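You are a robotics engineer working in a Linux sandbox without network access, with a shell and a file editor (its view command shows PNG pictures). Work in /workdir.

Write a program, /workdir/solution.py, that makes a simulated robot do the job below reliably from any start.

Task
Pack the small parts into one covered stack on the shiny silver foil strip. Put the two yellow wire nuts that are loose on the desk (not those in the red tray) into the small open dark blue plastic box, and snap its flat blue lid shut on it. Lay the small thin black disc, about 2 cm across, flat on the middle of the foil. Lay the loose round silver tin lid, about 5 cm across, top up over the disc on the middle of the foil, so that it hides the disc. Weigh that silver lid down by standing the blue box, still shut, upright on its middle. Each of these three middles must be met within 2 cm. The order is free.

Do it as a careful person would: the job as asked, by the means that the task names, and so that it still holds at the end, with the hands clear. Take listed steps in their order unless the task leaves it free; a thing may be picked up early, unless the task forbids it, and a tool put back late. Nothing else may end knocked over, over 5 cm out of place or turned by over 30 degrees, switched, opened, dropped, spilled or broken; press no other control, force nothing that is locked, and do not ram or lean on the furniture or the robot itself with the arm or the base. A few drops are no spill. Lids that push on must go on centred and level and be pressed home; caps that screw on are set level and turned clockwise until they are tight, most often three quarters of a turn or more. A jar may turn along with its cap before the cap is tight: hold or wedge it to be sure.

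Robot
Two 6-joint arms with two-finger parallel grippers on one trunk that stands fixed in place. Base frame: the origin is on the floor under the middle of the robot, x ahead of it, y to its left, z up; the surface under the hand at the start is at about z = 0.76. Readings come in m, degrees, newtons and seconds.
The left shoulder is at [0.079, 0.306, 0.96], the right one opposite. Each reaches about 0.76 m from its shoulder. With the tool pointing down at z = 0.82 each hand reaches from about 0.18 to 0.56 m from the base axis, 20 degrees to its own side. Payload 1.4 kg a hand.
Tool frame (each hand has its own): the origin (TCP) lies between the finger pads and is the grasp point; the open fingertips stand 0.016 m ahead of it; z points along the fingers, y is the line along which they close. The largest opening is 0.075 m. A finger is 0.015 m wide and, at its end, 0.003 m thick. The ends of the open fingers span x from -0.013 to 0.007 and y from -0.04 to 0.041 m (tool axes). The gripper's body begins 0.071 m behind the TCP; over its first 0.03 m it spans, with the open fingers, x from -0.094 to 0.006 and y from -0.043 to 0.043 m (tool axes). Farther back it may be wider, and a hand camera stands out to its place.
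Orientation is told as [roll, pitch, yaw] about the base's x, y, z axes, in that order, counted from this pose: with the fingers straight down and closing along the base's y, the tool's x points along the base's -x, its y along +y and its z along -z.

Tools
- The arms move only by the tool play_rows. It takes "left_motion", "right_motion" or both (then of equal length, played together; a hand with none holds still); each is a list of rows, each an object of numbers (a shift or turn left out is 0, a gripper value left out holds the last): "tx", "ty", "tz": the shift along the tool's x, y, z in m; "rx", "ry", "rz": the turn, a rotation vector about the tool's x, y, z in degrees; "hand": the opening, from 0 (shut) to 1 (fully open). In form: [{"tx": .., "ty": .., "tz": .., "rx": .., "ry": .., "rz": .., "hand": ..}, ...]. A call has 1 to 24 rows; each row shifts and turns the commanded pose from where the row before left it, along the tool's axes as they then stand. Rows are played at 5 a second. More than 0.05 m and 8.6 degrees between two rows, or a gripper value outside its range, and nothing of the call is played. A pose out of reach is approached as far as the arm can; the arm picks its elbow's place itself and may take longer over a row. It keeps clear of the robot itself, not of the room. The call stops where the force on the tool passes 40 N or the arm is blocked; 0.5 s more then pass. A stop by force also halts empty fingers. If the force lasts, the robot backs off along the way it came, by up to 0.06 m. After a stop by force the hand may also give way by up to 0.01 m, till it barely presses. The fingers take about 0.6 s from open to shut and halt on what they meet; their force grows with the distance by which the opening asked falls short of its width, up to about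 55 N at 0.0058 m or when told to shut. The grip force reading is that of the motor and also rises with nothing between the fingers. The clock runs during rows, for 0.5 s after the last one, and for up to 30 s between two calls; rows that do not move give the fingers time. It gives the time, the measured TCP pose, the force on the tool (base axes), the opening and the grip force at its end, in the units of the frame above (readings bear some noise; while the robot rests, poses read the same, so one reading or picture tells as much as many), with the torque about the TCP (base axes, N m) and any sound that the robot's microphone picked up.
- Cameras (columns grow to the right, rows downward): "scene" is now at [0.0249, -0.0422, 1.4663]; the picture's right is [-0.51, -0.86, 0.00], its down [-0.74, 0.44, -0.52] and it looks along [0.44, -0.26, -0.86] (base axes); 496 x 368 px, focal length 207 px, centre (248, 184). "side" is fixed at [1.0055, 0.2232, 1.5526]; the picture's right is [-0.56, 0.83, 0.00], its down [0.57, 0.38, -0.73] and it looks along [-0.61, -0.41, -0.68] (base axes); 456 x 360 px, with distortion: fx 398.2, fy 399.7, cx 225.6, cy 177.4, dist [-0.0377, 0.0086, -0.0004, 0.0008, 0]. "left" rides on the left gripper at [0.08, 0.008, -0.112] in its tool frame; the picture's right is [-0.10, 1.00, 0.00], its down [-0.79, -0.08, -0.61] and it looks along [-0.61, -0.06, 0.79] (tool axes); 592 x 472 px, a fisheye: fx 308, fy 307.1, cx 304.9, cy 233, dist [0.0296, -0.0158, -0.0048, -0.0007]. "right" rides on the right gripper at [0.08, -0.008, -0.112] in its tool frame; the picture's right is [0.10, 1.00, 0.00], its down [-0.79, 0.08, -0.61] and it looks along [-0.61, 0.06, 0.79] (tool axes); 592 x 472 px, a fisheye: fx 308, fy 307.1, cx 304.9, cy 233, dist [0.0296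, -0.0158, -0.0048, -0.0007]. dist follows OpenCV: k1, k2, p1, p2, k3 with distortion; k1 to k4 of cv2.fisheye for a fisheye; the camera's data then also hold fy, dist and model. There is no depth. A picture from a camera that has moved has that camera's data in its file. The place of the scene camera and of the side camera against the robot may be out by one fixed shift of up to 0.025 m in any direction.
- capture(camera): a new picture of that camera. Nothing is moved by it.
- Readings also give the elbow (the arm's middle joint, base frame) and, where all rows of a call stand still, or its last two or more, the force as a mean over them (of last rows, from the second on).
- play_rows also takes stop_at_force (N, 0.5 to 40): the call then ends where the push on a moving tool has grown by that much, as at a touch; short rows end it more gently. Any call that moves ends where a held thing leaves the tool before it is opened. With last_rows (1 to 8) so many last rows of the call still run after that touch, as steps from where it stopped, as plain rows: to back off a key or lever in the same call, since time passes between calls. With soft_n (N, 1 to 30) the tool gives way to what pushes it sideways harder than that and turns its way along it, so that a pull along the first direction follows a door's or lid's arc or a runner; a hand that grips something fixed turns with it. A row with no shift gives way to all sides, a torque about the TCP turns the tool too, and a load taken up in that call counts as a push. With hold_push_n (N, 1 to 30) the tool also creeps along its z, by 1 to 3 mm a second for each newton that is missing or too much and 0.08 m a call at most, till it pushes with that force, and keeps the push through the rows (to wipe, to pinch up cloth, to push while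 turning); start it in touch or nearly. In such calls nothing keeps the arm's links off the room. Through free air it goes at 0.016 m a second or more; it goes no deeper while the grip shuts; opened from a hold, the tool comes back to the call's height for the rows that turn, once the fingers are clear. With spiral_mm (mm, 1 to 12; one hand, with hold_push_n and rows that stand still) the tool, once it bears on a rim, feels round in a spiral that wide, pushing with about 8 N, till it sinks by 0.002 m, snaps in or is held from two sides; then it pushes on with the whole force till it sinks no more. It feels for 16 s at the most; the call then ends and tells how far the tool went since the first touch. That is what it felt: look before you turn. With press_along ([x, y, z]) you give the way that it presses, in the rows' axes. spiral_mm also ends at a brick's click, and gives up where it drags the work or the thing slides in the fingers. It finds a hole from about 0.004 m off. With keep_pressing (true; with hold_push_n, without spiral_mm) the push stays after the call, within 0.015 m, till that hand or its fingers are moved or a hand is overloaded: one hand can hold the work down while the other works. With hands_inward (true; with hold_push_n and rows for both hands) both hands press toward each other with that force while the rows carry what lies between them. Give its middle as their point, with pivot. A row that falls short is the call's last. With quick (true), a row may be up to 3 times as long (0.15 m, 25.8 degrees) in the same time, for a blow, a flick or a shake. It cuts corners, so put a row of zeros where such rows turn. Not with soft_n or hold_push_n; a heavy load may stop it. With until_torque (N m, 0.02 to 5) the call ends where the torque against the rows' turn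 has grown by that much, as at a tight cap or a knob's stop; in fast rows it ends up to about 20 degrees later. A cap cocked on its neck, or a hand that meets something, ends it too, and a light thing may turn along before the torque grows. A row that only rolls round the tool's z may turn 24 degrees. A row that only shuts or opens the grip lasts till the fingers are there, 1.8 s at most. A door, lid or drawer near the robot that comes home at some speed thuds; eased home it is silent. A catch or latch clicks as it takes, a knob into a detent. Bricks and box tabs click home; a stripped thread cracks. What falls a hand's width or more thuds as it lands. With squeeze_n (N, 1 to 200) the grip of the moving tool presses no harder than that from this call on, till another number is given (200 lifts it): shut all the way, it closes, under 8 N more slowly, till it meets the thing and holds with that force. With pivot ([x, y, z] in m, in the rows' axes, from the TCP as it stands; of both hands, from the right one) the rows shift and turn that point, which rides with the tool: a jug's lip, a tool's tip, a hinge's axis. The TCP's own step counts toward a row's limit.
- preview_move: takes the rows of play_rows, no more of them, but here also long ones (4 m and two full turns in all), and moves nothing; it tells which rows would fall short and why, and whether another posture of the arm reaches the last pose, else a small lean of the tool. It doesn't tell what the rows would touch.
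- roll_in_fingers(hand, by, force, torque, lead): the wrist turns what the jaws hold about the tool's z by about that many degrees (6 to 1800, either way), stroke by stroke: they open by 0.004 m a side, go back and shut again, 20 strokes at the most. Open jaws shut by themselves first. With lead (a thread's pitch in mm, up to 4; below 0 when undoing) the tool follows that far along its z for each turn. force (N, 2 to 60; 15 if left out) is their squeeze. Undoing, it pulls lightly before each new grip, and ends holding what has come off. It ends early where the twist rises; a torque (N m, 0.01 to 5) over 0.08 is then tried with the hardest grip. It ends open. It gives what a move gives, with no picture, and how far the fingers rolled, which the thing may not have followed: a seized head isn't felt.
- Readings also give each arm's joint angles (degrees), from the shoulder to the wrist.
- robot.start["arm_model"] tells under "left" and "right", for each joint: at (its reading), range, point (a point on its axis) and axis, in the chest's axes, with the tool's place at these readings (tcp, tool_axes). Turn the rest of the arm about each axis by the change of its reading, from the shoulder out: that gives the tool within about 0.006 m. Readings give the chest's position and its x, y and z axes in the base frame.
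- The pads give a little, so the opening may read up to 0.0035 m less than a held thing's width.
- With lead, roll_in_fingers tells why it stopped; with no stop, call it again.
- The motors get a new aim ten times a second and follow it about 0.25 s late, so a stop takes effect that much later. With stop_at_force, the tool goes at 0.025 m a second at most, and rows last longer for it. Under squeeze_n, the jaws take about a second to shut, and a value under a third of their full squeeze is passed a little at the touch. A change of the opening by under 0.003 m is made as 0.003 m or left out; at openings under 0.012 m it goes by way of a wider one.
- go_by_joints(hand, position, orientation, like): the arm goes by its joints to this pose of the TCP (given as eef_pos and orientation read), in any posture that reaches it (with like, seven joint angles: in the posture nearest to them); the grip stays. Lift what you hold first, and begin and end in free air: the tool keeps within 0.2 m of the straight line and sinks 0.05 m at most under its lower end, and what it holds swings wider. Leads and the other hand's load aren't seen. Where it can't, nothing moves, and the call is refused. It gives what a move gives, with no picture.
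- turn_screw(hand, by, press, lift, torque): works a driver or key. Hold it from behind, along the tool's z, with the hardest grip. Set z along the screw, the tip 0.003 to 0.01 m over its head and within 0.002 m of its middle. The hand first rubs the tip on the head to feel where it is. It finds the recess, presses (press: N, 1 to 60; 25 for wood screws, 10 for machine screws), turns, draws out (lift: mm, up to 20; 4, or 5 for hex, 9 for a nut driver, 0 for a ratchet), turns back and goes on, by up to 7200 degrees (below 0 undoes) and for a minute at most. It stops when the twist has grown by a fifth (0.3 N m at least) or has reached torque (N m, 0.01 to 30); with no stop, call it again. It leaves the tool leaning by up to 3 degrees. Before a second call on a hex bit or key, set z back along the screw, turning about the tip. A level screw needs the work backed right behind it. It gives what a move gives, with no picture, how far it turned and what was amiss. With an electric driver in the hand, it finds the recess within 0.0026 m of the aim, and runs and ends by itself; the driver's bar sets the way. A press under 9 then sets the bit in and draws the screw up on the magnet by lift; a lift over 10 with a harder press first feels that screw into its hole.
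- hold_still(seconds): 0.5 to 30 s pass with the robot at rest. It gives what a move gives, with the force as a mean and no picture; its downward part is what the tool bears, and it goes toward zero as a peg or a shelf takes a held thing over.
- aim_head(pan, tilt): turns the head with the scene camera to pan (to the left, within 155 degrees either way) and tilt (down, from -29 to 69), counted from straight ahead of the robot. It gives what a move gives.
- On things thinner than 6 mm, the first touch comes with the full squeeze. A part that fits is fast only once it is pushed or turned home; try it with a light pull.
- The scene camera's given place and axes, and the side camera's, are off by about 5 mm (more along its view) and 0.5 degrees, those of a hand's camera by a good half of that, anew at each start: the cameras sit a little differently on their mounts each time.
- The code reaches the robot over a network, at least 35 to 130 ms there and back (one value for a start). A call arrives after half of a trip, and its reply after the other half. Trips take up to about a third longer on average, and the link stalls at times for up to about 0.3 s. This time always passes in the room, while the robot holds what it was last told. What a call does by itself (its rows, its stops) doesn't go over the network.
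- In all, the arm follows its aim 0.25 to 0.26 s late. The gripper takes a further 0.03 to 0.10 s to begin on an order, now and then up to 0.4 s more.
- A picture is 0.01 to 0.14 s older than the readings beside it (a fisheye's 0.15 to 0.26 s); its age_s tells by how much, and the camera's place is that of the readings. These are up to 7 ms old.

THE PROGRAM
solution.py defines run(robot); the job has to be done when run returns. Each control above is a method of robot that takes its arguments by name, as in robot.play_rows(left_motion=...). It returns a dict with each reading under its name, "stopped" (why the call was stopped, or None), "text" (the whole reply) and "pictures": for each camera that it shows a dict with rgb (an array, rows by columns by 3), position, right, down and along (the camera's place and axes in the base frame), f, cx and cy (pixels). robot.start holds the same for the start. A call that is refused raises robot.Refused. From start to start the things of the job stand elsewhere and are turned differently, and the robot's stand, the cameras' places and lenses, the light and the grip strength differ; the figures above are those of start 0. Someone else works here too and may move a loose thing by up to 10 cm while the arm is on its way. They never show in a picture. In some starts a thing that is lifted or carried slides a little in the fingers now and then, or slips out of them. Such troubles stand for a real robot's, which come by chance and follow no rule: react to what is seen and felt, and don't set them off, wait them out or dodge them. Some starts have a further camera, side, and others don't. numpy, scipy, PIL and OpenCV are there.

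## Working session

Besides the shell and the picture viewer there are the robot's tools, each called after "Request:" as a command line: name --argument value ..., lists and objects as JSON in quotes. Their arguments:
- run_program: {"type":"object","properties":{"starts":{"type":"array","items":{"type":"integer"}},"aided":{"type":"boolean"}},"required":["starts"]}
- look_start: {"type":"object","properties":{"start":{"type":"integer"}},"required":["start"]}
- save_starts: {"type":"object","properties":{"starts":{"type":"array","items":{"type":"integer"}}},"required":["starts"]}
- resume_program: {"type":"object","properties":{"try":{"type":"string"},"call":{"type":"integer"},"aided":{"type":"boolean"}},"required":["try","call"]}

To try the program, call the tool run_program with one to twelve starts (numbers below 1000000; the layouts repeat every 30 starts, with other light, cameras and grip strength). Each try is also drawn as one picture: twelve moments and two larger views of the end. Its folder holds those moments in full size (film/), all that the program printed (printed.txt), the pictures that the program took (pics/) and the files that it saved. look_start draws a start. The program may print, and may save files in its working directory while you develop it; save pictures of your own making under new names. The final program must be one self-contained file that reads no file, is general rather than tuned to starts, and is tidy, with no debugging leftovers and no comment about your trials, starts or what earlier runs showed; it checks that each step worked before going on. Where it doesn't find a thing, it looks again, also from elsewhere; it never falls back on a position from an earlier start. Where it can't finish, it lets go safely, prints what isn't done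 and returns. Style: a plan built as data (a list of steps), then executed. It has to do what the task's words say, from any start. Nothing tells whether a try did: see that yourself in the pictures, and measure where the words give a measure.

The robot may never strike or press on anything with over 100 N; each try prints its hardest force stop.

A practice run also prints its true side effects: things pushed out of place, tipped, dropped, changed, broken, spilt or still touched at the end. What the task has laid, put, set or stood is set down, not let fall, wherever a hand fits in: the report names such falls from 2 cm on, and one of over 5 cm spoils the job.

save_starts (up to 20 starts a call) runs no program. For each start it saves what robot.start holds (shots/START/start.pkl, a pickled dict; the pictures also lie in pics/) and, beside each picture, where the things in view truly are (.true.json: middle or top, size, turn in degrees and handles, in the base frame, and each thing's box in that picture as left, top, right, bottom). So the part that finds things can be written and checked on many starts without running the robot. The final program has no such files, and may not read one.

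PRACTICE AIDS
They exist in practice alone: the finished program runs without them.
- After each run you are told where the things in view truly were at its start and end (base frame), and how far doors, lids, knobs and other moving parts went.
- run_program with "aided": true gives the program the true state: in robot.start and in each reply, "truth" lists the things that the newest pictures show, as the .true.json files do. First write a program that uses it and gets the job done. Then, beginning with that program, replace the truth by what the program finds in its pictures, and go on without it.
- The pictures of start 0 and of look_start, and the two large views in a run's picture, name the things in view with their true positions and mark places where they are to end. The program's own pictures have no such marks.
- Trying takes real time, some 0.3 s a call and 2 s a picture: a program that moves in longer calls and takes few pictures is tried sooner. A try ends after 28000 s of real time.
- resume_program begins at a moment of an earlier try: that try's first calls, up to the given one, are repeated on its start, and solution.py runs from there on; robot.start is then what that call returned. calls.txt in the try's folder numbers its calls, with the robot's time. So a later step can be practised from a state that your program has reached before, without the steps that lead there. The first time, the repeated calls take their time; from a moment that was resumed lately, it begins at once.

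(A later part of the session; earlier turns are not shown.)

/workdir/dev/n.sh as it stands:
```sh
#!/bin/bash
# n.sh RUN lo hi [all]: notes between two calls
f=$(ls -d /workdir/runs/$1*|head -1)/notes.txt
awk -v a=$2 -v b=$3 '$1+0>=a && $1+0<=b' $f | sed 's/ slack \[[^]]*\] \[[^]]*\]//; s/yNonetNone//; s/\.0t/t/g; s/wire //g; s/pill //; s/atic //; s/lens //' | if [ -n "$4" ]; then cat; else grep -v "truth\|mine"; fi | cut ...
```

View /workdir/view/side.png

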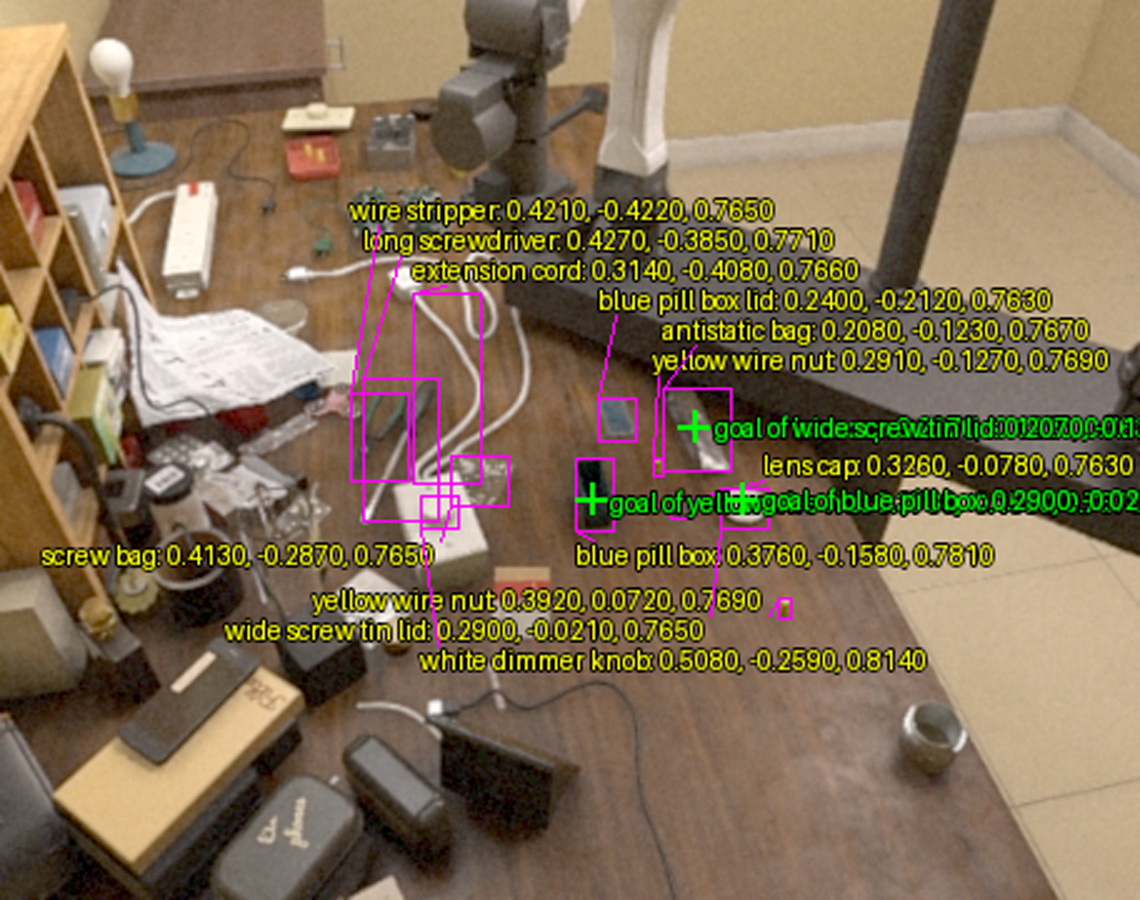

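```bash
cd /workdir && dev/n.sh 031_start16 120 300 a | grep -v "preview\|mine" | sed 's/nut\[[^]]*\]y[-0-9]*t[0-9]* //g' | cut -c1-190 | sed -n '1,14p;48,110p'
```

```text
 120 PLAN second nut Inside ('right', '[239 130 770][60 0]', 0.011, 0.0)
 123 look right [239 130 820][60 0] disc:0.95 second:0.0
 123      truth box[350 -76 781]y-90t0 cap[311 150 763]y-94t0 bag[234 -140 767]  tin lid[220 -10 765]y-90t0  box lid[320 -180 763]y-90t0
 123 PRINT Setback: the second nut has moved
 127 grip 0.031 -> 0.0306
 129 PLAN second nut Inside ('left', '[180 116 771][0 -12]', 0.011, 2.1)
 132 look left [210 116 821][0 -12] lid:0.98 second:0.27? foil:0.9
 132      truth box[350 -76 781]y-90t0 cap[311 150 763]y-94t0 bag[234 -140 767]  tin lid[220 -10 765]y-90t0  box lid[320 -180 763]y-90t0
 132 PRINT Setback: the second nut is not where it was
 133 grip 0.075 -> 0.075
 136 look left [247 103 870][-25 0] lid:0.99 disc:0.96 foil:0.93
 136      truth box[350 -76 781]y-90t0 cap[311 150 763]y-94t0 bag[234 -140 767]  tin lid[220 -10 765]y-90t0  box lid[320 -180 763]y-90t0
 139 look left [237 126 870][30 0] box:0.89 lid:0.97 disc:0.95
 139      truth box[350 -76 781]y-90t0 cap[311 150 763]y-94t0 bag[234 -140 767]  tin lid[220 -10 765]y-90t0  box lid[320 -180 763]y-90t0
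 200 push 8 [-0.04 0.45 0.06] [-0.8, -1.3, 7.1] None
 201 !! play_rows None snap
 201 push 16 [-0.49 1.20 -2.03] [-1.5, -2.0, 13.8] snap
 202 push 1 [0.79 0.45 0.13] [1.2, 0.8, 1.7] None
 203 grip 0.04 -> 0.0405
 207 look right [350 -74 820][90 -0] box:0.94 lid:0.87 foil:0.88
 207      truth box[350 -75 781]y-91t0 cap[311 150 763]y-94t0 bag[234 -140 767]  tin lid[220 -10 765]y-90t0  box lid[350 -75 805]y-90t0
 209 grip 0.042 -> 0.0416
 211 PLAN black disc OnTop ('left', '[312 152 761][-30 0]', 0.022, 0.0)
 214 look left [312 152 820][-30 0] lid:0.98 disc:0.93
 214      truth box[350 -75 781]y-91t0 cap[311 150 763]y-94t0 bag[234 -140 767]  tin lid[220 -10 765]y-90t0  box lid[350 -75 805]y-90t0
 216 lowered err [-0.1 -1.5 0.8] [-0.11 0.30] F [-0.1, 1.1, 1.3]
 217 grip 0 -> 0.0211
 218 release [236 -138 761][-30 -0] 1.2
 222 look left [267 -138 798][0 -0] lid:0.79 foil:0.94
 222      truth box[350 -75 781]y-91t0 cap[267 -141 803]y-64t0 bag[234 -140 767]  tin lid[220 -10 765]y-90t0  box lid[350 -75 805]y-90t0
 223 release [236 -135 761][-90 -0] 1.1
 228 lowered err [1.2 -0.1 1.1] [0.07 0.13] F [-1.3, 3.3, 0.8]
 229 grip 0.03 -> 0.0301
 233 look left [256 -136 820][-120 -0] lid:0.93 disc:0.92 foil:0.78
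 233      truth box[350 -75 781]y-91t0 cap[233 -135 764]y-147t5 bag[224 -138 764]  tin lid[220 -10 765]y-90t0  box lid[350 -75 805]y-90t0
 234 grip 0.042 -> 0.0422
 236 PLAN black disc OnTop ('left', '[234 -133 762][-75 0]', 0.022, 1.0)
 239 look left [234 -133 820][-45 0] box:0.9 disc:0.93 foil:0.97
 239      truth box[350 -75 781]y-91t0 cap[233 -135 764]y-147t5 bag[224 -138 764]  tin lid[220 -10 765]y-90t0  box lid[350 -75 805]y-90t0
 242 lowered err [0.0 -0.6 0.2] [0.16 0.07] F [-3.1, 9.6, 2.1]
 243 grip 0 -> 0.0213
 244 release [223 -137 761][-60 -0] 1.1
 248 look left [278 -137 776][0 -0] lid:0.75 foil:0.86
 248      truth box[350 -75 781]y-91t0 cap[275 -136 777]y-75t27 bag[226 -134 768]  tin lid[220 -10 765]y-90t0  box lid[350 -75 805]y-90t0
 249 release [228 -131 761][-45 -0] 1.1
 255 lowered err [1.1 -0.5 1.4] [0.01 0.19] F [-2.1, 4.6, 1.1]
 256 grip 0.03 -> 0.0304
 260 look left [229 -132 820][-45 -0] box:0.9 lid:0.97 disc:0.91 foil:0.88
 260      truth box[350 -75 781]y-91t0 cap[227 -133 765]y-123t5 bag[223 -135 765]  tin lid[220 -10 765]y-90t0  box lid[350 -75 805]y-90t0
 263 grip 0.071 -> 0.0715
 265 PLAN tin lid Over ('right', '[221 -8 762][45 -12]', 0.051, 0.9)
 268 look right [223 -8 821][45 -12] box:0.87 lid:0.98 disc:0.95 foil:0.83
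 268      truth box[350 -75 781]y-91t0 cap[227 -133 765]y-123t5 bag[223 -135 765]  tin lid[220 -10 765]y-90t0  box lid[350 -75 805]y-90t0
 271 lowered err [-0.6 -0.2 0.1] [0.03 0.06] F [-0.6, -0.2, 1.1]
 272 grip 0 -> 0.0495
 273 release [223 -134 762][45 -12] 1.8
 277 look right [266 -92 798][45 -12] disc:0.92 foil:0.89
 277      truth box[350 -75 781]y-91t0 cap[227 -133 765]y-123t5 bag[223 -135 765]  tin lid[266 -92 802]y-89t0  box lid[350 -75 805]y-90t0
 278 release [223 -133 762][45 -12] 1.8
 281 lowered err [-0.2 0.1 0.5] [0.06 0.20] F [-1.3, -1.2, 2.2]
 282 grip 0.059 -> 0.0585
 286 look right [224 -132 821][45 -12] lid:0.85 foil:0.93
 286      truth box[350 -75 781]y-91t0 cap[227 -133 764]y-123t0 bag[222 -135 763]  tin lid[222 -134 765]y-89t1  box lid[350 -75 805]y-90t0
 287 grip 0.052 -> 0.0517
 289 PLAN blue box OnTop ('right', '[351 -73 784][89 0]', 0.032, 0.3)
 292 look right [351 -73 820][89 0] box:0.93 lid:0.84 foil:0.9
 292      truth box[350 -75 781]y-91t0 cap[227 -133 764]y-123t0 bag[222 -135 763]  tin lid[222 -134 765]y-89t1  box lid[350 -75 805]y-90t0
 294 lowered err [-0.2 -0.4 0.4] [-0.24 -0.02] F [0.6, -0.8, 1.8]
 295 grip 0 -> 0.0308
 296 release [222 -133 794][45 -0] 0.0
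 300 look right [262 -93 820][45 -0] lid:0.86
 300      truth box[261 -93 818]y-137t0 cap[227 -133 764]y-123t0 bag[222 -135 763]  tin lid[222 -134 765]y-89t1  box lid[261 -93 842]y-136t0
```

```bash
cd /workdir; ls; wc -l src/*.py; cat mk.sh; cat src/00_head.py src/10_geom.py
```

```text
__pycache__
build
dev
mk.sh
pics
runs
shots
solution.py
src
src_toppled
src_v4
src_v5
src_v6
start0
view
   17 src/00_head.py
   86 src/10_geom.py
  231 src/20_arm.py
  177 src/30_view.py
  187 src/40_calib.py
  170 src/50_things.py
  242 src/60_scene.py
   81 src/70_plan.py
  311 src/80_work.py
  197 src/85_place.py
  100 src/90_job.py
 1799 total
#!/bin/bash
# usage: mk.sh [tail files]
cd /workdir; cat src/*.py > build/lib.py; cat build/lib.py "$@" > solution.py; python3 -m py_compile solution.py && wc -l solution.py
"""Pack two wire nuts into the blue box and stack disc, tin lid and box on the foil."""
import copy
import itertools
import re
from dataclasses import dataclass

import cv2
import numpy as np
from scipy.spatial.transform import Rotation

DESK = 0.76
DEG = np.pi / 180


class Setback(Exception):
    """An attempt went wrong in a way that another attempt may mend."""


# ---------------------------------------------------------------- geometry

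FINGERS_DOWN = np.diag([-1.0, 1.0, -1.0])
TIP = np.array([-0.003, 0.0, 0.016])      # between the fingertips, in the tool's frame


def turn(vector):
    return cv2.Rodrigues(np.asarray(vector, float))[0]


def turn_vector(matrix):
    return Rotation.from_matrix(matrix).as_rotvec()


def frame(axes, origin):
    result = np.eye(4)
    result[:3, :3], result[:3, 3] = axes, origin
    return result


def frame_from_columns(columns, origin):
    u, _, vt = np.linalg.svd(np.array(columns, float).T)
    return frame(u @ vt, origin)


def apply(pose, points):
    return points @ pose[:3, :3].T + pose[:3, 3]


def difference(pose, other):
    """The shift and the turn, both in base axes, that lead from other to pose."""
    return np.r_[pose[:3, 3] - other[:3, 3], turn_vector(pose[:3, :3] @ other[:3, :3].T)]


def wrap(angle, period=2 * np.pi):
    return (angle + period / 2) % period - period / 2


def heading(yaw):
    return np.array([np.cos(yaw), np.sin(yaw)])


def tool_pose(aim):
    """An aim is (x, y, z, yaw, lean): where the fingertips are, how the hand is turned
    about the vertical, and how far the fingers lean forward about their closing line."""
    axes = turn([0, 0, aim[3]]) @ turn([0, -aim[4], 0]) @ FINGERS_DOWN
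    return frame(axes, np.asarray(aim[:3]) - axes @ TIP)


def raised(aim, height):
    return aim + [0, 0, height, 0, 0]


# The hand's shape in the tool's frame. A finger is a wedge; each section gives its z,
# its span along x and its thickness.
FINGER = [(0.016, -0.008, 0.0065, 0.003), (0.0, -0.023, 0.007, 0.008), (-0.024, -0.047, 0.007, 0.0125),
          (-0.044, -0.068, 0.007, 0.024), (-0.06, -0.085, 0.007, 0.028)]
PLATE_EDGE, PLATE_BOTTOM, PLATE_TOP = 0.164, 0.794, 0.858      # the plate that the arms stand on


def finger_sections(side, opening):
    return np.array([[(x, side * (opening / 2 + out), z) for x in (back, front) for out in (0, thick)]
                     for z, back, front, thick in FINGER])


def finger_points(opening, step):
    """Points on both fingers, `step` apart along them."""
    table = np.array(FINGER)[::-1]
    z = np.arange(TIP[2], table[0, 0], -step)
    back, front, thick = (np.interp(z, table[:, 0], column) for column in table.T[1:])
    return np.concatenate([np.c_[back + part * (front - back), side * (opening / 2 + out * thick), z]
                           for side in (-1, 1) for out in (0, 1) for part in np.linspace(0, 1, 5)])


def off_plate(aim, points):
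    """The aim, moved forward as far as these points of the tool need to pass the plate's edge."""
    return aim + [max(0, PLATE_EDGE + 0.018 - apply(tool_pose(aim), points)[:, 0].min()), 0, 0, 0, 0]


def hand_points(opening):
    """Points on the fingers and on the undersides of the gripper's body and its camera."""
    body = np.mgrid[-0.094:0.006:11j, -0.045:0.045:10j, -0.071:-0.071:1j]
    camera = np.mgrid[0.01:0.1:10j, -0.03:0.03:7j, -0.088:-0.088:1j]
    return np.concatenate([finger_points(opening, 0.004), body.reshape(3, -1).T, camera.reshape(3, -1).T])
```

```bash
cd /workdir; cat src/90_job.py; cat dev/tail.py; cat dev/ed.py
```

```text
# ---------------------------------------------------------------- the job

THINGS = {                                     # in the order in which they are sought
    "blue box": (OPEN_BOX,),
    "blue lid": (BOX_LID,),
    "tin lid": (TIN_LID,),
    "black disc": (DISC,),
    "first wire nut": (NUT, FALLEN_NUT),
    "second wire nut": (NUT, FALLEN_NUT),
    "foil": (FOIL,),
}

PLAN = [                                       # thing, way of placing it, where, what must be in place first
    ("first wire nut", Inside, "blue box", []),
    ("second wire nut", Inside, "blue box", []),
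    ("blue lid", SnapOn, "blue box", []),
    ("black disc", OnTop, "foil", []),
    ("tin lid", Over, "black disc", ["black disc"]),
    ("blue box", OnTop, "tin lid", ["blue lid", "tin lid"]),
]
ATTEMPTS = 10                                  # at each step
SEARCHES = 2                                   # for a thing, before it is given up
MIDDLE = np.array([0.33, 0.0])                 # both hands reach here


@dataclass(eq=False)
class Step:
    thing: Thing
    placing: OnTop
    needs: list
    attempts: int = 0

    def done(self):
        return self.placing.done(self.thing)

    def open(self):
        return not self.done() and self.attempts < ATTEMPTS and all(step.done() for step in self.needs)


def find_missing(worker, step):
    """Seek whatever is not where it was: the step's own things, and the others once."""
    needed = (step.placing.base, step.thing)
    for thing in worker.scene.missing():
        if not thing.known and thing.searches < (SEARCHES if thing in needed else 1):
            if thing is step.thing:
                step.placing.locate(worker, thing)
            else:
                worker.locate(thing)
    for thing in needed:
        if not thing.known:
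            if thing.searches >= SEARCHES:
                step.attempts = ATTEMPTS
            raise Setback(f"the {thing.name} was not found")


def attempt(worker, step, later):
    """Do the step, or what has to come before it: clear the way, or bring its thing within reach."""
    scene, thing, base = worker.scene, step.thing, step.placing.base
    find_missing(worker, step)
    if step.done():
        return
    if scene.hold and (scene.hold.thing is not thing or scene.hold.placings > 2):
        worker.put_away()
    blocking = [other for other in scene.exposed(thing, base) if other in later and other.top > base.top
                and (other in scene.pile(base) or other in scene.pile(thing) and other.top > thing.top)]
    if blocking and not scene.hold:
        moved = max(blocking, key=lambda other: other.top)
        worker.carry(moved, OnDesk(worker.free_spot(moved, MIDDLE)))
    elif not worker.carry(thing, step.placing):
        worker.carry(thing, OnDesk(worker.free_spot(thing, MIDDLE)))


def succeeds(worker, action, *arguments):
    """Run the action from a safe state, and tell whether it came to its end."""
    try:
        worker.recover()
        action(worker, *arguments)
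    except (Setback, worker.robot.Refused) as setback:
        print("Setback:", setback)
        return False
    return True


def run(robot):
    things = {name: Thing(name, shapes) for name, shapes in THINGS.items()}
    worker = Worker(robot, list(things.values()))
    steps = []
    for name, way, base, needs in PLAN:
        steps.append(Step(things[name], way(worker.scene, things[base]), [s for s in steps if s.thing.name in needs]))
    if succeeds(worker, Worker.begin):
        while step := next((step for step in steps if step.open()), None):
            step.attempts += 1
            succeeds(worker, attempt, step, [other.thing for other in steps[steps.index(step) + 1:]])
    for unload in (Worker.put_away, Worker.put_away, Worker.put_straight_down, Worker.put_straight_down):
        if succeeds(worker, Worker.stand_down, unload):
            break
    for step in steps:
        if not step.done():
            print(f"Not done: the {step.thing.name} is not in its place")


# ======== development wrapper
import pickle, time, traceback, zlib
_NAMES={'blue box':'blue pill box','blue lid':'blue pill box lid','tin lid':'wide screw tin lid','black disc':'lens cap','first wire nut':'yellow wire nut','second wire nut':'yellow wire nut','foil':'antistatic bag'}
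_CAP=560;_LOG=[];_NOTES=[];_ROB=[None]
def _note(*a):
    _NOTES.append('%4d '%len(_LOG)+' '.join(str(x) for x in a))
    if getattr(_ROB[0],'echo',False): _print(_NOTES[-1])
def _f(v,k=1,d=1): return '['+' '.join(f'{x*k:.{d}f}' for x in np.ravel(v))+']'
def _aim(a): return _f(a[:3],1000,0)+_f(a[3:],1/DEG,0)
class _Rec:
    def __init__(s,r): s.r=r;s.start=r.start;s.Refused=r.Refused;s.truth=None
    def __getattr__(s,n):
        if n=='echo': return getattr(s.r,'__dict__',{}).get('echo',False)
        f=getattr(s.r,n)
        def g(**k):
            if len(_LOG)>_CAP: raise KeyboardInterrupt('cap')
            try: out=f(**k)
            except s.Refused as e: _LOG.append((n,k,('refused',str(e))));_note('REFUSED',n,e);raise
            keep=dict(out)
            if n!='capture': keep.pop('pictures',None);keep.pop('truth',None)
            else: s.truth=out.get('truth')
            _LOG.append((n,k,keep))
            if out.get('stopped') or out.get('heard'): _note('!!',n,out.get('stopped'),out.get('heard'))
            if n=='preview_move' and 'fall short' in out['text']: _note('preview:',out['text'][:200])
            return out
        return g
def _wrap(c,n,before=None,after=None):
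    f=getattr(c,n)
    def g(*a,**k):
        if before: before(*a,**k)
        r=f(*a,**k)
        if after: after(r,*a,**k)
        return r
    setattr(c,n,g)
def _tr(names):
    return ' '.join(f"{t['name'][-8:]}{_f(t['centre'],1000,0)}y{t.get('yaw')}t{t.get('tilt')}" for t in (_ROB[0].truth or []) if t['name'] in names)
_SC={}
def _after_refit(r,s,view,thing,*a): _SC.setdefault(thing.name,round(r.score,2))
def _after_look(v,w,arm):
    _note('look',arm.side,_aim(arm.aim),'slack',_f(v.slack[:3],1e3),_f(v.slack[3:],1/DEG,2),' '.join(f"{t.name.split()[0] if 'nut' in t.name else t.name.split()[-1]}:{_SC.get(t.name,'-')}{'' if t.seen_in is v else '?'}" for t in w.scene.things if t.name in _SC))
    if _ROB[0].truth: _note('     truth',_tr(set(_NAMES.values())))
    _note('     mine ',' '.join(f"{t.name.split()[-1]}{_f(t.pose[:3,3],1000)}y{yaw_of(t.pose)/DEG:.1f}" for t in w.scene.things if t.seen_in is v),('hold '+_f(w.scene.hold.pose[:3,3],1e3)+_f(turn_vector(w.scene.hold.pose[:3,:3]),1/DEG)) if w.scene.hold else '')
_wrap(Scene,'refit',after=_after_refit)
_wrap(Worker,'look',before=lambda *a:_SC.clear(),after=_after_look)
_wrap(Worker,'plan',after=lambda r,w,t,p:_note('PLAN',t.name,type(p).__name__,r and (r[0].arm.side,_aim(r[1].aim),r[0].span,round(float(r[1].cost),1))))
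_wrap(Worker,'best_release',after=lambda r,w,p:_note('release',_aim(r.aim),round(float(r.cost),1)))
_wrap(Worker,'lower',after=lambda r,w,arm,aim,**k:_note('lowered err',_f((arm.present_aim()-aim)[:3],1e3),_f((arm.present_aim()-aim)[3:],1/DEG,2),'F',arm.reading('force')))
_wrap(Worker,'take_stock',after=lambda r,w,v:_note('stock',[(t.name,t.known and _f(t.place,1e3,0)) for t in w.scene.things],[_f(a.errors[6:9],1e3) for a in w.arms]))
_print=print
def print(*a):
    _NOTES.append('%4d PRINT '%len(_LOG)+' '.join(map(str,a)));_print(*a)
_wrap(Scene,'search',after=lambda r,s,t,v:_note('search',t.name,len(v),r,r and (_f(t.pose[:3,3],1e3,0),t.shape is FALLEN_NUT)))
_wrap(View,'plate_edge',after=lambda r,v:_note('plate edge',round(r,4)))
_wrap(Arm,'grip',after=lambda r,a,o,**k:_note('grip',round(o,4),'->',a.width))
_wrap(SnapOn,'seat',after=lambda r,s,arm,aim:_note('seated',_f(-arm.miss(),1e3),_f((arm.present_aim()-aim)[3:],1/DEG,2)))
_cc=cv2.connectedComponentsWithStats
def _cc2(m,*a,**k):
    r=_cc(m,*a,**k);_note('blobs',r[2][1:,4]//4);return r
cv2.connectedComponentsWithStats=_cc2
_wrap(Arm,'push_down',after=lambda r,a,f:_note('push',f,_f((a.present_aim()-a.aim)[:3],1e3,2),a.reading('force'),a.reply.get('heard')))
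_run=run
def run(robot):
    _LOG.clear();_NOTES.clear();r=_ROB[0]=_Rec(robot);t0=time.time()
    try: _run(r)
    except BaseException as e:
        _note(traceback.format_exc())
        if r.echo: raise
        print('CRASH',traceback.format_exc()[-400:])
    finally:
        if not r.echo:
            _note('real',round(time.time()-t0),'cpu',round(time.process_time()))
            open('notes.txt','w').write('\n'.join(_NOTES)+'\n')
            open('log.z','wb').write(zlib.compress(pickle.dumps((robot.start,_LOG)),1))
def sub(f,a,b):
    f='/workdir/src/'+f if '/' not in f else f
    s=open(f).read(); assert s.count(a)==1,(f,a,s.count(a)); open(f,'w').write(s.replace(a,b))
```

```bash
cd /workdir; cat src/20_arm.py src/30_view.py
```

```text
# ---------------------------------------------------------------- arms

JOINTS = [0, 1, 3, 4, 5, 6]
MAX_OPENING = 0.075
SHOULDER_ROOM = 0.085                                         # kept between the camera and the arm's own base
JOINT_STIFFNESS = np.array([80, 80, 80, 10, 10, 10.0])        # N m per radian
JOINT_PLAY = np.array([-0.17, -0.03, 0, -0.02, -0.06, -0.04]) * DEG
JOINT_SAG = np.array([0, 0.9, 0.3, 6.3, 10, 0]) * DEG         # per metre of the hand's lever
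HAND_CENTRE = np.array([-0.04, 0, -0.1])
USUAL_ERRORS = np.r_[np.zeros(10), -0.8 * DEG, np.zeros(7)]
JOINT_TRAIL = np.array([0.2, 0.6, 0.28, 0.2, 0.24, 0.28]) * DEG   # by which friction holds it back


class Arm:
    """One arm, steered in true coordinates.

    `errors` holds what the calibration has found: six joint offsets, then the shift and
    turn of the arm's base, then those of the camera on its mount.
    """

    def __init__(self, robot, side):
        start = robot.start
        model = start["arm_model"][side]
        chest = np.array(start["chest position"])
        self.robot, self.side, self.reply = robot, side, start
        self.sign = 1 if side == "left" else -1
        self.zero = np.radians(model["at"])[JOINTS]
        self.range = np.radians(model["range"])[JOINTS]
        self.points = np.array(model["point"])[JOINTS] + chest
        self.axes = np.array(model["axis"])[JOINTS]
        self.axes /= np.linalg.norm(self.axes, axis=1, keepdims=True)
        self.zero_pose = frame_from_columns(model["tool_axes"], model["tcp"] + chest)
        self.mount = np.linalg.inv(self.zero_pose) @ camera_pose(start["pictures"][side])
        self.expected_errors = USUAL_ERRORS.copy()
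        self.errors = USUAL_ERRORS.copy()
        self.angles = self.zero.copy()
        self.command = self.zero_pose.copy()
        self.aim = self.present_aim()
        self.drag = np.zeros(6)        # from -1 to 1: which way friction holds each joint back
        self.drift = np.zeros(6)       # what each joint has lately lagged beyond that
        self.astray = False            # a stop has left the commanded pose unknown
        self.shunned = []              # aims that have been tried before and did not serve
        self.greys = []                # the hand's colour in each of its camera's pictures

    # -- kinematics

    def forward(self, angles):
        """The tool's pose at these joint angles, and its Jacobian."""
        pose, axes, points = np.eye(4), [], []
        for axis, point, change in zip(self.axes, self.points, angles - self.zero):
            axes.append(pose[:3, :3] @ axis)
            points.append(apply(pose, point))
            spin = turn(axis * change)
            pose = pose @ frame(spin, point - spin @ point)
        pose = pose @ self.zero_pose
        return pose, np.c_[np.cross(axes, pose[:3, 3] - np.array(points)), axes].T

    def inverse(self, pose, angles):
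        """The joint angles near `angles` that give this pose, or None."""
        for _ in range(25):
            reached, jacobian = self.forward(angles)
            error = difference(pose, reached)
            if np.abs(error).max() < 1e-5:
                return angles
            step = np.linalg.solve(jacobian.T @ jacobian + 1e-5 * np.eye(6), jacobian.T @ error)
            angles = angles + step * min(1, 0.5 / np.abs(step).max())
        return None

    def unread(self, angles, lag):
        """By how much the joints truly stand beyond their readings."""
        pose, jacobian = self.forward(angles)
        lever = jacobian[2] + np.cross(jacobian[3:].T, pose[:3, :3] @ HAND_CENTRE)[:, 2]
        return self.errors[:6] + JOINT_PLAY * np.clip(lag / (0.2 * DEG), -1, 1) - JOINT_SAG * lever

    def true_base(self):
        tilt = turn(self.errors[9:12])
        return frame(tilt, self.points[0] - tilt @ self.points[0] + self.errors[6:9])

    def true_mount(self):
        return self.mount @ frame(turn(self.errors[15:]), self.errors[12:15])

    def true_tool(self, angles, lag):
        return self.true_base() @ self.forward(angles + self.unread(angles, lag))[0]

    def angles_for(self, aim, lag=0.0):
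        """The joint readings at which the hand truly stands at this aim, or None."""
        bearing = self.bearing(aim)
        near = np.array([-self.sign * bearing, 0.5, 1.5, 1.0, 1.57, self.sign * (aim[3] - bearing)])
        angles = self.inverse(np.linalg.inv(self.true_base()) @ tool_pose(aim), near)
        return None if angles is None else angles - self.unread(angles - self.errors[:6], lag)

    def bearing(self, place):
        return np.arctan2(place[1] - self.points[0, 1], place[0] - self.points[0, 0])

    def ease(self, aim):
        """How far, in radians, the joints stay from their limits at this aim."""
        angles = self.angles_for(aim)
        camera = (tool_pose(aim) @ self.mount)[:2, 3]
        if angles is None or np.linalg.norm(camera - self.points[0, :2]) < SHOULDER_ROOM:
            return -1.0
        return min((angles - self.range[:, 0]).min(), (self.range[:, 1] - angles).min(),
                   angles[2] - 30 * DEG)

    def reluctance(self, aim):
        """A cost that grows each time an aim like this one has failed."""
        return 1.5 * sum(np.linalg.norm((aim - other)[:2]) < 0.01 and np.abs(aim - other)[3:].max() < 20 * DEG
                         for other in self.shunned)

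    # -- readings

    def reading(self, name):
        return self.reply[f"{self.side}_{name}"]

    @property
    def width(self):
        return self.reading("gripper_width")

    def read_pose(self):
        axes = Rotation.from_euler("xyz", self.reading("orientation"), degrees=True).as_matrix()
        return frame(axes @ FINGERS_DOWN, self.reading("eef_pos"))

    def lag(self):
        commanded = self.inverse(self.command, self.angles)
        return np.zeros(6) if commanded is None else commanded - self.angles

    def tool(self):
        return self.true_tool(self.angles, self.lag())

    def present_aim(self):
        pose = self.tool()
        tip = apply(pose, TIP)
        yaw = np.arctan2(-pose[0, 1], pose[1, 1])
        yaw = self.bearing(tip) + wrap(yaw - self.bearing(tip))
        return np.r_[tip, yaw, np.arctan2(pose[:2, 2] @ heading(yaw), -pose[2, 2])]

    def note(self, reply):
        self.reply = reply
        guess = np.radians(self.reading("joint angles"))[JOINTS]
        angles = self.inverse(self.read_pose(), guess)
        self.angles = guess if angles is None else angles

    # -- moves

    def rows_through(self, poses):
        rows = []
        for before, after in zip([self.command] + poses, poses):
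            step = np.linalg.inv(before) @ after
            values = np.r_[step[:3, 3], turn_vector(step[:3, :3]) / DEG]
            rows.append(dict(zip(("tx", "ty", "tz", "rx", "ry", "rz"), map(float, values))))
        return rows

    def play(self, poses):
        for first in range(0, len(poses), 24):
            part = poses[first:first + 24]
            self.note(self.robot.play_rows(**{self.side + "_motion": self.rows_through(part)}))
            self.command = part[-1]
            if self.reply["stopped"] or "out of reach" in self.reply["text"]:
                self.astray = True
                raise Setback(f"the {self.side} arm was stopped: {self.reply['stopped'] or 'out of reach'}")

    def guarded(self, pose, margin=0.002):
        """The pose, moved forward so far that the robot's own guard lets the fingers pass the plate."""
        fingers = apply(pose, finger_points(self.width, 0.004))
        nearest = fingers[fingers[:, 2] > PLATE_BOTTOM - 0.002, 0].min(initial=1)
        return frame(np.eye(3), [max(0, PLATE_EDGE + margin - nearest), 0, 0]) @ pose

    def move(self, *aims, pace=0.03):
        """Go through these aims in straight lines, leading each joint by what it trails."""
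        path = []
        for start, end in zip((self.aim,) + aims, aims):
            change = np.asarray(end) - start
            count = int(max(np.linalg.norm(change[:3]) / pace, np.linalg.norm(change[3:]) / (6 * DEG))) + 1
            path += [start + change * (i + 1) / count for i in range(count)]
        angles, lag, poses = self.angles, self.lag(), []
        for aim in path:
            wanted = self.angles_for(aim, lag)
            if wanted is None:
                raise Setback(f"the {self.side} arm cannot follow the way")
            way = wanted - angles
            self.drag += (np.sign(way) - self.drag) * np.tanh(np.abs(way) / (0.15 * DEG))
            lag = self.drift + JOINT_TRAIL * self.drag
            angles = self.angles_for(aim, lag)
            poses.append(self.guarded(self.forward(angles + lag)[0]))
        self.aim = np.array(aims[-1], float)
        self.play(poses)
        self.drift += 0.3 * np.clip(self.lag() - lag, -0.4 * DEG, 0.4 * DEG)

    def miss(self):
        """From the fingertips to where they were last sent."""
        return (self.aim - self.present_aim())[:3]

    def push_down(self, force):
        """Press straight down with this force, by winding up the soft joints."""
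        wound = self.angles - self.forward(self.angles)[1][2] * force / JOINT_STIFFNESS
        before = self.angles + self.lag()
        self.play([self.forward(before + (wound - before) * part)[0] for part in (0.25, 0.5, 0.75, 1)])

    def may_reach(self, aim):
        """Ask the robot whether it would come down to this aim without meeting itself."""
        above = off_plate(raised(aim, 0.05), finger_points(self.width, 0.01))
        way = [self.angles_for(step) for step in np.linspace(above, aim, 5)]
        if any(angles is None for angles in way):
            return False
        rows = self.rows_through([self.forward(angles)[0] for angles in way])
        text = self.robot.preview_move(**{self.side + "_motion": rows})["text"]
        return not re.search(r"fall short: row (1, )?[2-5]", text)

    def regain_command(self):
        """After a stop the commanded pose is unknown: rise a little and set it anew."""
        self.command = self.read_pose()
        poses = [self.guarded(frame(np.eye(3), [0, 0, height]) @ self.command, 0.005 + height / 3)
                 for height in (0.01, 0.025, 0.04)]
        self.note(self.robot.play_rows(**{self.side + "_motion": self.rows_through(poses)}))
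        self.command = self.read_pose()
        self.note(self.robot.go_by_joints(hand=self.side, position=self.reading("eef_pos"),
                                          orientation=self.reading("orientation"),
                                          like=self.reading("joint angles")))
        self.aim, self.astray = self.present_aim(), False

    def rest(self, seconds=0.5):
        self.note(self.robot.hold_still(seconds=seconds))

    def grip(self, opening, **options):
        row = {"hand": float(np.clip(opening / MAX_OPENING, 0, 1))}
        self.note(self.robot.play_rows(**{self.side + "_motion": [row]}, **options))


def camera_pose(picture):
    return frame_from_columns([picture[k] for k in ("right", "down", "along")], picture["position"])


# ---------------------------------------------------------------- pictures

CELL = 0.001                                   # the desk is mapped in cells of this size
MAP_ORIGIN = np.array([0.12, -0.52])
MAP_SHAPE = (560, 1200)
COLOUR_STEPS = 64                              # kept of each level of a smoothed picture


def cell_places(step):
    """The middles of the map's blocks of step by step cells."""
    i, j = np.mgrid[:MAP_SHAPE[0] // step, :MAP_SHAPE[1] // step]
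    return MAP_ORIGIN + CELL * (np.stack([i, j], -1) * step + (step - 1) / 2)


def at_height(places, z):
    places = np.asarray(places, float)
    return np.concatenate([places, np.full(places.shape[:-1] + (1,), z)], -1)


def blur(image, sigma):
    return cv2.GaussianBlur(image, (0, 0), sigma)


def sample(image, pixels, interpolation=cv2.INTER_LINEAR):
    """The image's values at a two-dimensional array of pixels; zero outside it."""
    return cv2.remap(image, np.ascontiguousarray(pixels, np.float32), None, interpolation)


def marked(mask, pixels):
    """Which of these pixels the mask marks; none outside the picture."""
    return sample(mask, pixels[None], cv2.INTER_NEAREST)[0] > 0


def disk(radius):
    return cv2.getStructuringElement(cv2.MORPH_ELLIPSE, (2 * radius + 1, 2 * radius + 1))


class View:
    """A picture from a hand camera, with the pose that the calibration gives it."""

    def __init__(self, arm, picture):
        self.arm, self.rgb, self.opening = arm, picture["rgb"], arm.width
        self.focal = np.array([picture["f"], picture["fy"]])
        self.centre = np.array([picture["cx"], picture["cy"]])
        self.lens = np.r_[picture["dist"][::-1], 1]
        self.angles = arm.inverse(camera_pose(picture) @ np.linalg.inv(arm.mount), arm.angles)
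        self.lag = arm.lag()
        self.slack = np.zeros(6)               # what the arm's calibration leaves unexplained
        self.update_pose()
        self.mask_robot()
        self.sort_colours()
        self.grain = self.bare = None

    def update_pose(self):
        arm = self.arm
        pose = arm.true_tool(self.angles, self.lag) @ arm.true_mount()
        self.pose = frame(turn(self.slack[3:]) @ pose[:3, :3], pose[:3, 3] + self.slack[:3])

    def tool(self):
        return self.pose @ np.linalg.inv(self.arm.true_mount())

    def sensitivity(self):
        """How the camera's pose changes with each of the arm's errors."""
        tool, jacobian = self.arm.forward(self.angles + self.arm.errors[:6])
        jacobian[:3] += np.cross(jacobian[3:].T, tool[:3, :3] @ self.arm.mount[:3, 3]).T
        by_base = np.eye(6)
        by_base[:3, 3:] = np.cross(np.eye(3), self.pose[:3, 3] - self.arm.points[0]).T
        return np.c_[jacobian, by_base, np.kron(np.eye(2), self.pose[:3, :3])]

    def project(self, points):
        local = (points - self.pose[:3, 3]) @ self.pose[:3, :3]
        radius = np.hypot(local[..., 0], local[..., 1]) + 1e-12
        angle = np.minimum(np.arctan2(radius, local[..., 2]), 1.4)
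        scale = angle * np.polyval(self.lens, angle ** 2) / radius
        return self.centre + self.focal * scale[..., None] * local[..., :2]

    def on_plane(self, pixels, z):
        """Where the rays through these pixels meet the level plane at height z."""
        flat = (pixels - self.centre) / self.focal
        radius = np.linalg.norm(flat, axis=-1, keepdims=True) + 1e-12
        angle = radius
        for _ in range(6):
            angle = radius / np.polyval(self.lens, angle ** 2)
        rays = np.concatenate([flat * np.sin(angle) / radius, np.cos(angle)], -1) @ self.pose[:3, :3].T
        return self.pose[:3, 3] + rays * (z - self.pose[2, 3]) / np.minimum(rays[..., 2:], -1e-3)

    def slant(self, places):
        """The tangent of the angle from the vertical at which these places of the desk are seen."""
        return np.linalg.norm(places - self.pose[:2, 3], axis=-1) / (self.pose[2, 3] - DESK)

    def paint(self, mask, points):
        cv2.fillConvexPoly(mask, cv2.convexHull(self.project(points).round().astype(np.int32)), 1)

    def mask_hand(self):
        """The pixels that the hand covers or that lie outside the lens's circle."""
        pixels = np.mgrid[:self.rgb.shape[0], :self.rgb.shape[1]][::-1].transpose(1, 2, 0)
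        mask = (np.linalg.norm((pixels - self.centre) / self.focal, axis=-1) > 0.98).astype(np.uint8)
        tool = self.tool()
        for side in (-1, 1):
            finger = finger_sections(side, self.opening)
            for pair in zip(finger, finger[1:]):
                self.paint(mask, apply(tool, np.concatenate(pair)))
        mask[int(self.project(apply(tool, np.array([0.007, 0, -0.058])))[1]):] = 1
        return cv2.dilate(mask, disk(2))

    def mask_robot(self):
        """Mark as hidden what the hand and the plate cover."""
        height, width = self.rgb.shape[:2]
        pixels = np.mgrid[2:height:4, 2:width:4][::-1].transpose(1, 2, 0)
        plate = [self.on_plane(pixels, z)[..., 0] < PLATE_EDGE for z in (PLATE_TOP, PLATE_TOP - 0.04)]
        plate = (plate[0] & (self.pose[2, 3] > PLATE_TOP) | plate[1]).astype(np.uint8)
        self.hidden = self.mask_hand() | cv2.resize(plate, (width, height), interpolation=cv2.INTER_NEAREST)

    def foreseen(self, aim):
        """The view that this camera would have from another aim, without its picture."""
        view = copy.copy(self)
        view.pose, view.opening = tool_pose(aim) @ self.arm.true_mount(), self.arm.width
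        view.mask_robot()
        return view

    def sort_colours(self):
        """Sort the pixels by colour, against the wood nearby. The hand serves as grey, taken from
        pictures in which little light off the desk tints it."""
        smooth = blur(self.rgb.astype(np.float32), 1.0)
        self.arm.greys.append(np.median(smooth[-90:-30, 200:400], axis=(0, 1)) + 2)
        grey = sorted(self.arm.greys, key=lambda grey: grey[0] / grey[2])[min(len(self.arm.greys) // 4, 3)]
        self.colour = np.uint16(smooth * (COLOUR_STEPS * grey[1] / grey))
        red, green, blue = np.log((smooth + 2) * (grey[1] / grey)).transpose(2, 0, 1)
        warm, yellow = 1.5 * red - green - 0.5 * blue, green - blue
        brown = (self.hidden == 0) & (warm > 0.25) & (red - green > 0.12) & (red - green < 0.7)

        def nearby(values):
            small = [cv2.resize(np.float32(image), None, fx=0.125, fy=0.125, interpolation=cv2.INTER_AREA)
                     for image in (values * brown, brown)]
            total, share = (blur(image, 3) + 0.05 * blur(image, 12) + 1e-4 * image.mean() for image in small)
            return cv2.resize(total / (share + 1e-9), values.shape[::-1])

        lightness = green - nearby(green)
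        plain = warm / np.maximum(nearby(warm), 0.3) < 0.55
        yellow = (yellow - nearby(yellow) > 0.4) & (lightness > -0.2) & (red - green > -0.1)
        masks = {
            "yellow": yellow,
            "blue": (warm < -0.15) & (red - green < -0.08) & (green < np.log(235)),
            "dark": plain & ((lightness < 0.3) | (green < blur(green, 20) - 0.15)),
            "light": plain & (lightness > 0.55) & (red - green > -0.22),
            "plain": plain,
            "warm": (red - blue > 0.4) & (lightness > -1),
            "wood": ~plain & ~yellow & (red - green > 0.1) & (red - green < 0.9) & (lightness < 0.8),
            "ground": ~plain | (red - blue > 0.3),
        }
        self.masks = {name: mask.astype(np.uint8) for name, mask in masks.items()}

    def showing(self, colour):
        return self.masks[colour] & (1 - self.hidden)

    def plate_edge(self):
        """Where the ground begins to show past the plate, in a picture taken from over its edge."""
        places = np.mgrid[0.11:0.21:0.001, -0.08:0.08:0.004].transpose(1, 2, 0) + [0, self.pose[1, 3]]
        ground = sample(self.masks["ground"], self.project(at_height(places, PLATE_TOP)), cv2.INTER_NEAREST)
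        return places[np.cumsum(ground.mean(1) - 0.35).argmin(), 0, 0]

    def lay_flat(self):
        """Spread the grain of the desk, as this picture shows it, over the map."""
        places = cell_places(4)
        pixels = cv2.resize(self.project(at_height(places, DESK)).astype(np.float32), MAP_SHAPE[::-1])
        steep = self.slant(places) < 1.3
        bare = sample(cv2.erode(self.showing("wood"), disk(3), borderValue=0), pixels, cv2.INTER_NEAREST)
        bare = (bare * np.kron(steep, np.ones((4, 4), np.uint8))).astype(np.float32)
        shade = sample(np.log(self.rgb.sum(2, dtype=np.float32) + 20), pixels, cv2.INTER_CUBIC) * bare
        fine, coarse = (blur(shade, s) / (blur(bare, s) + 1e-4) for s in (1.0, 4.0))
        self.grain, self.bare = np.float16((fine - coarse) * bare), bare.astype(np.uint8)

    def forget_colours(self):
        """Save memory once the picture serves the calibration alone."""
        self.colour = self.masks = None
```

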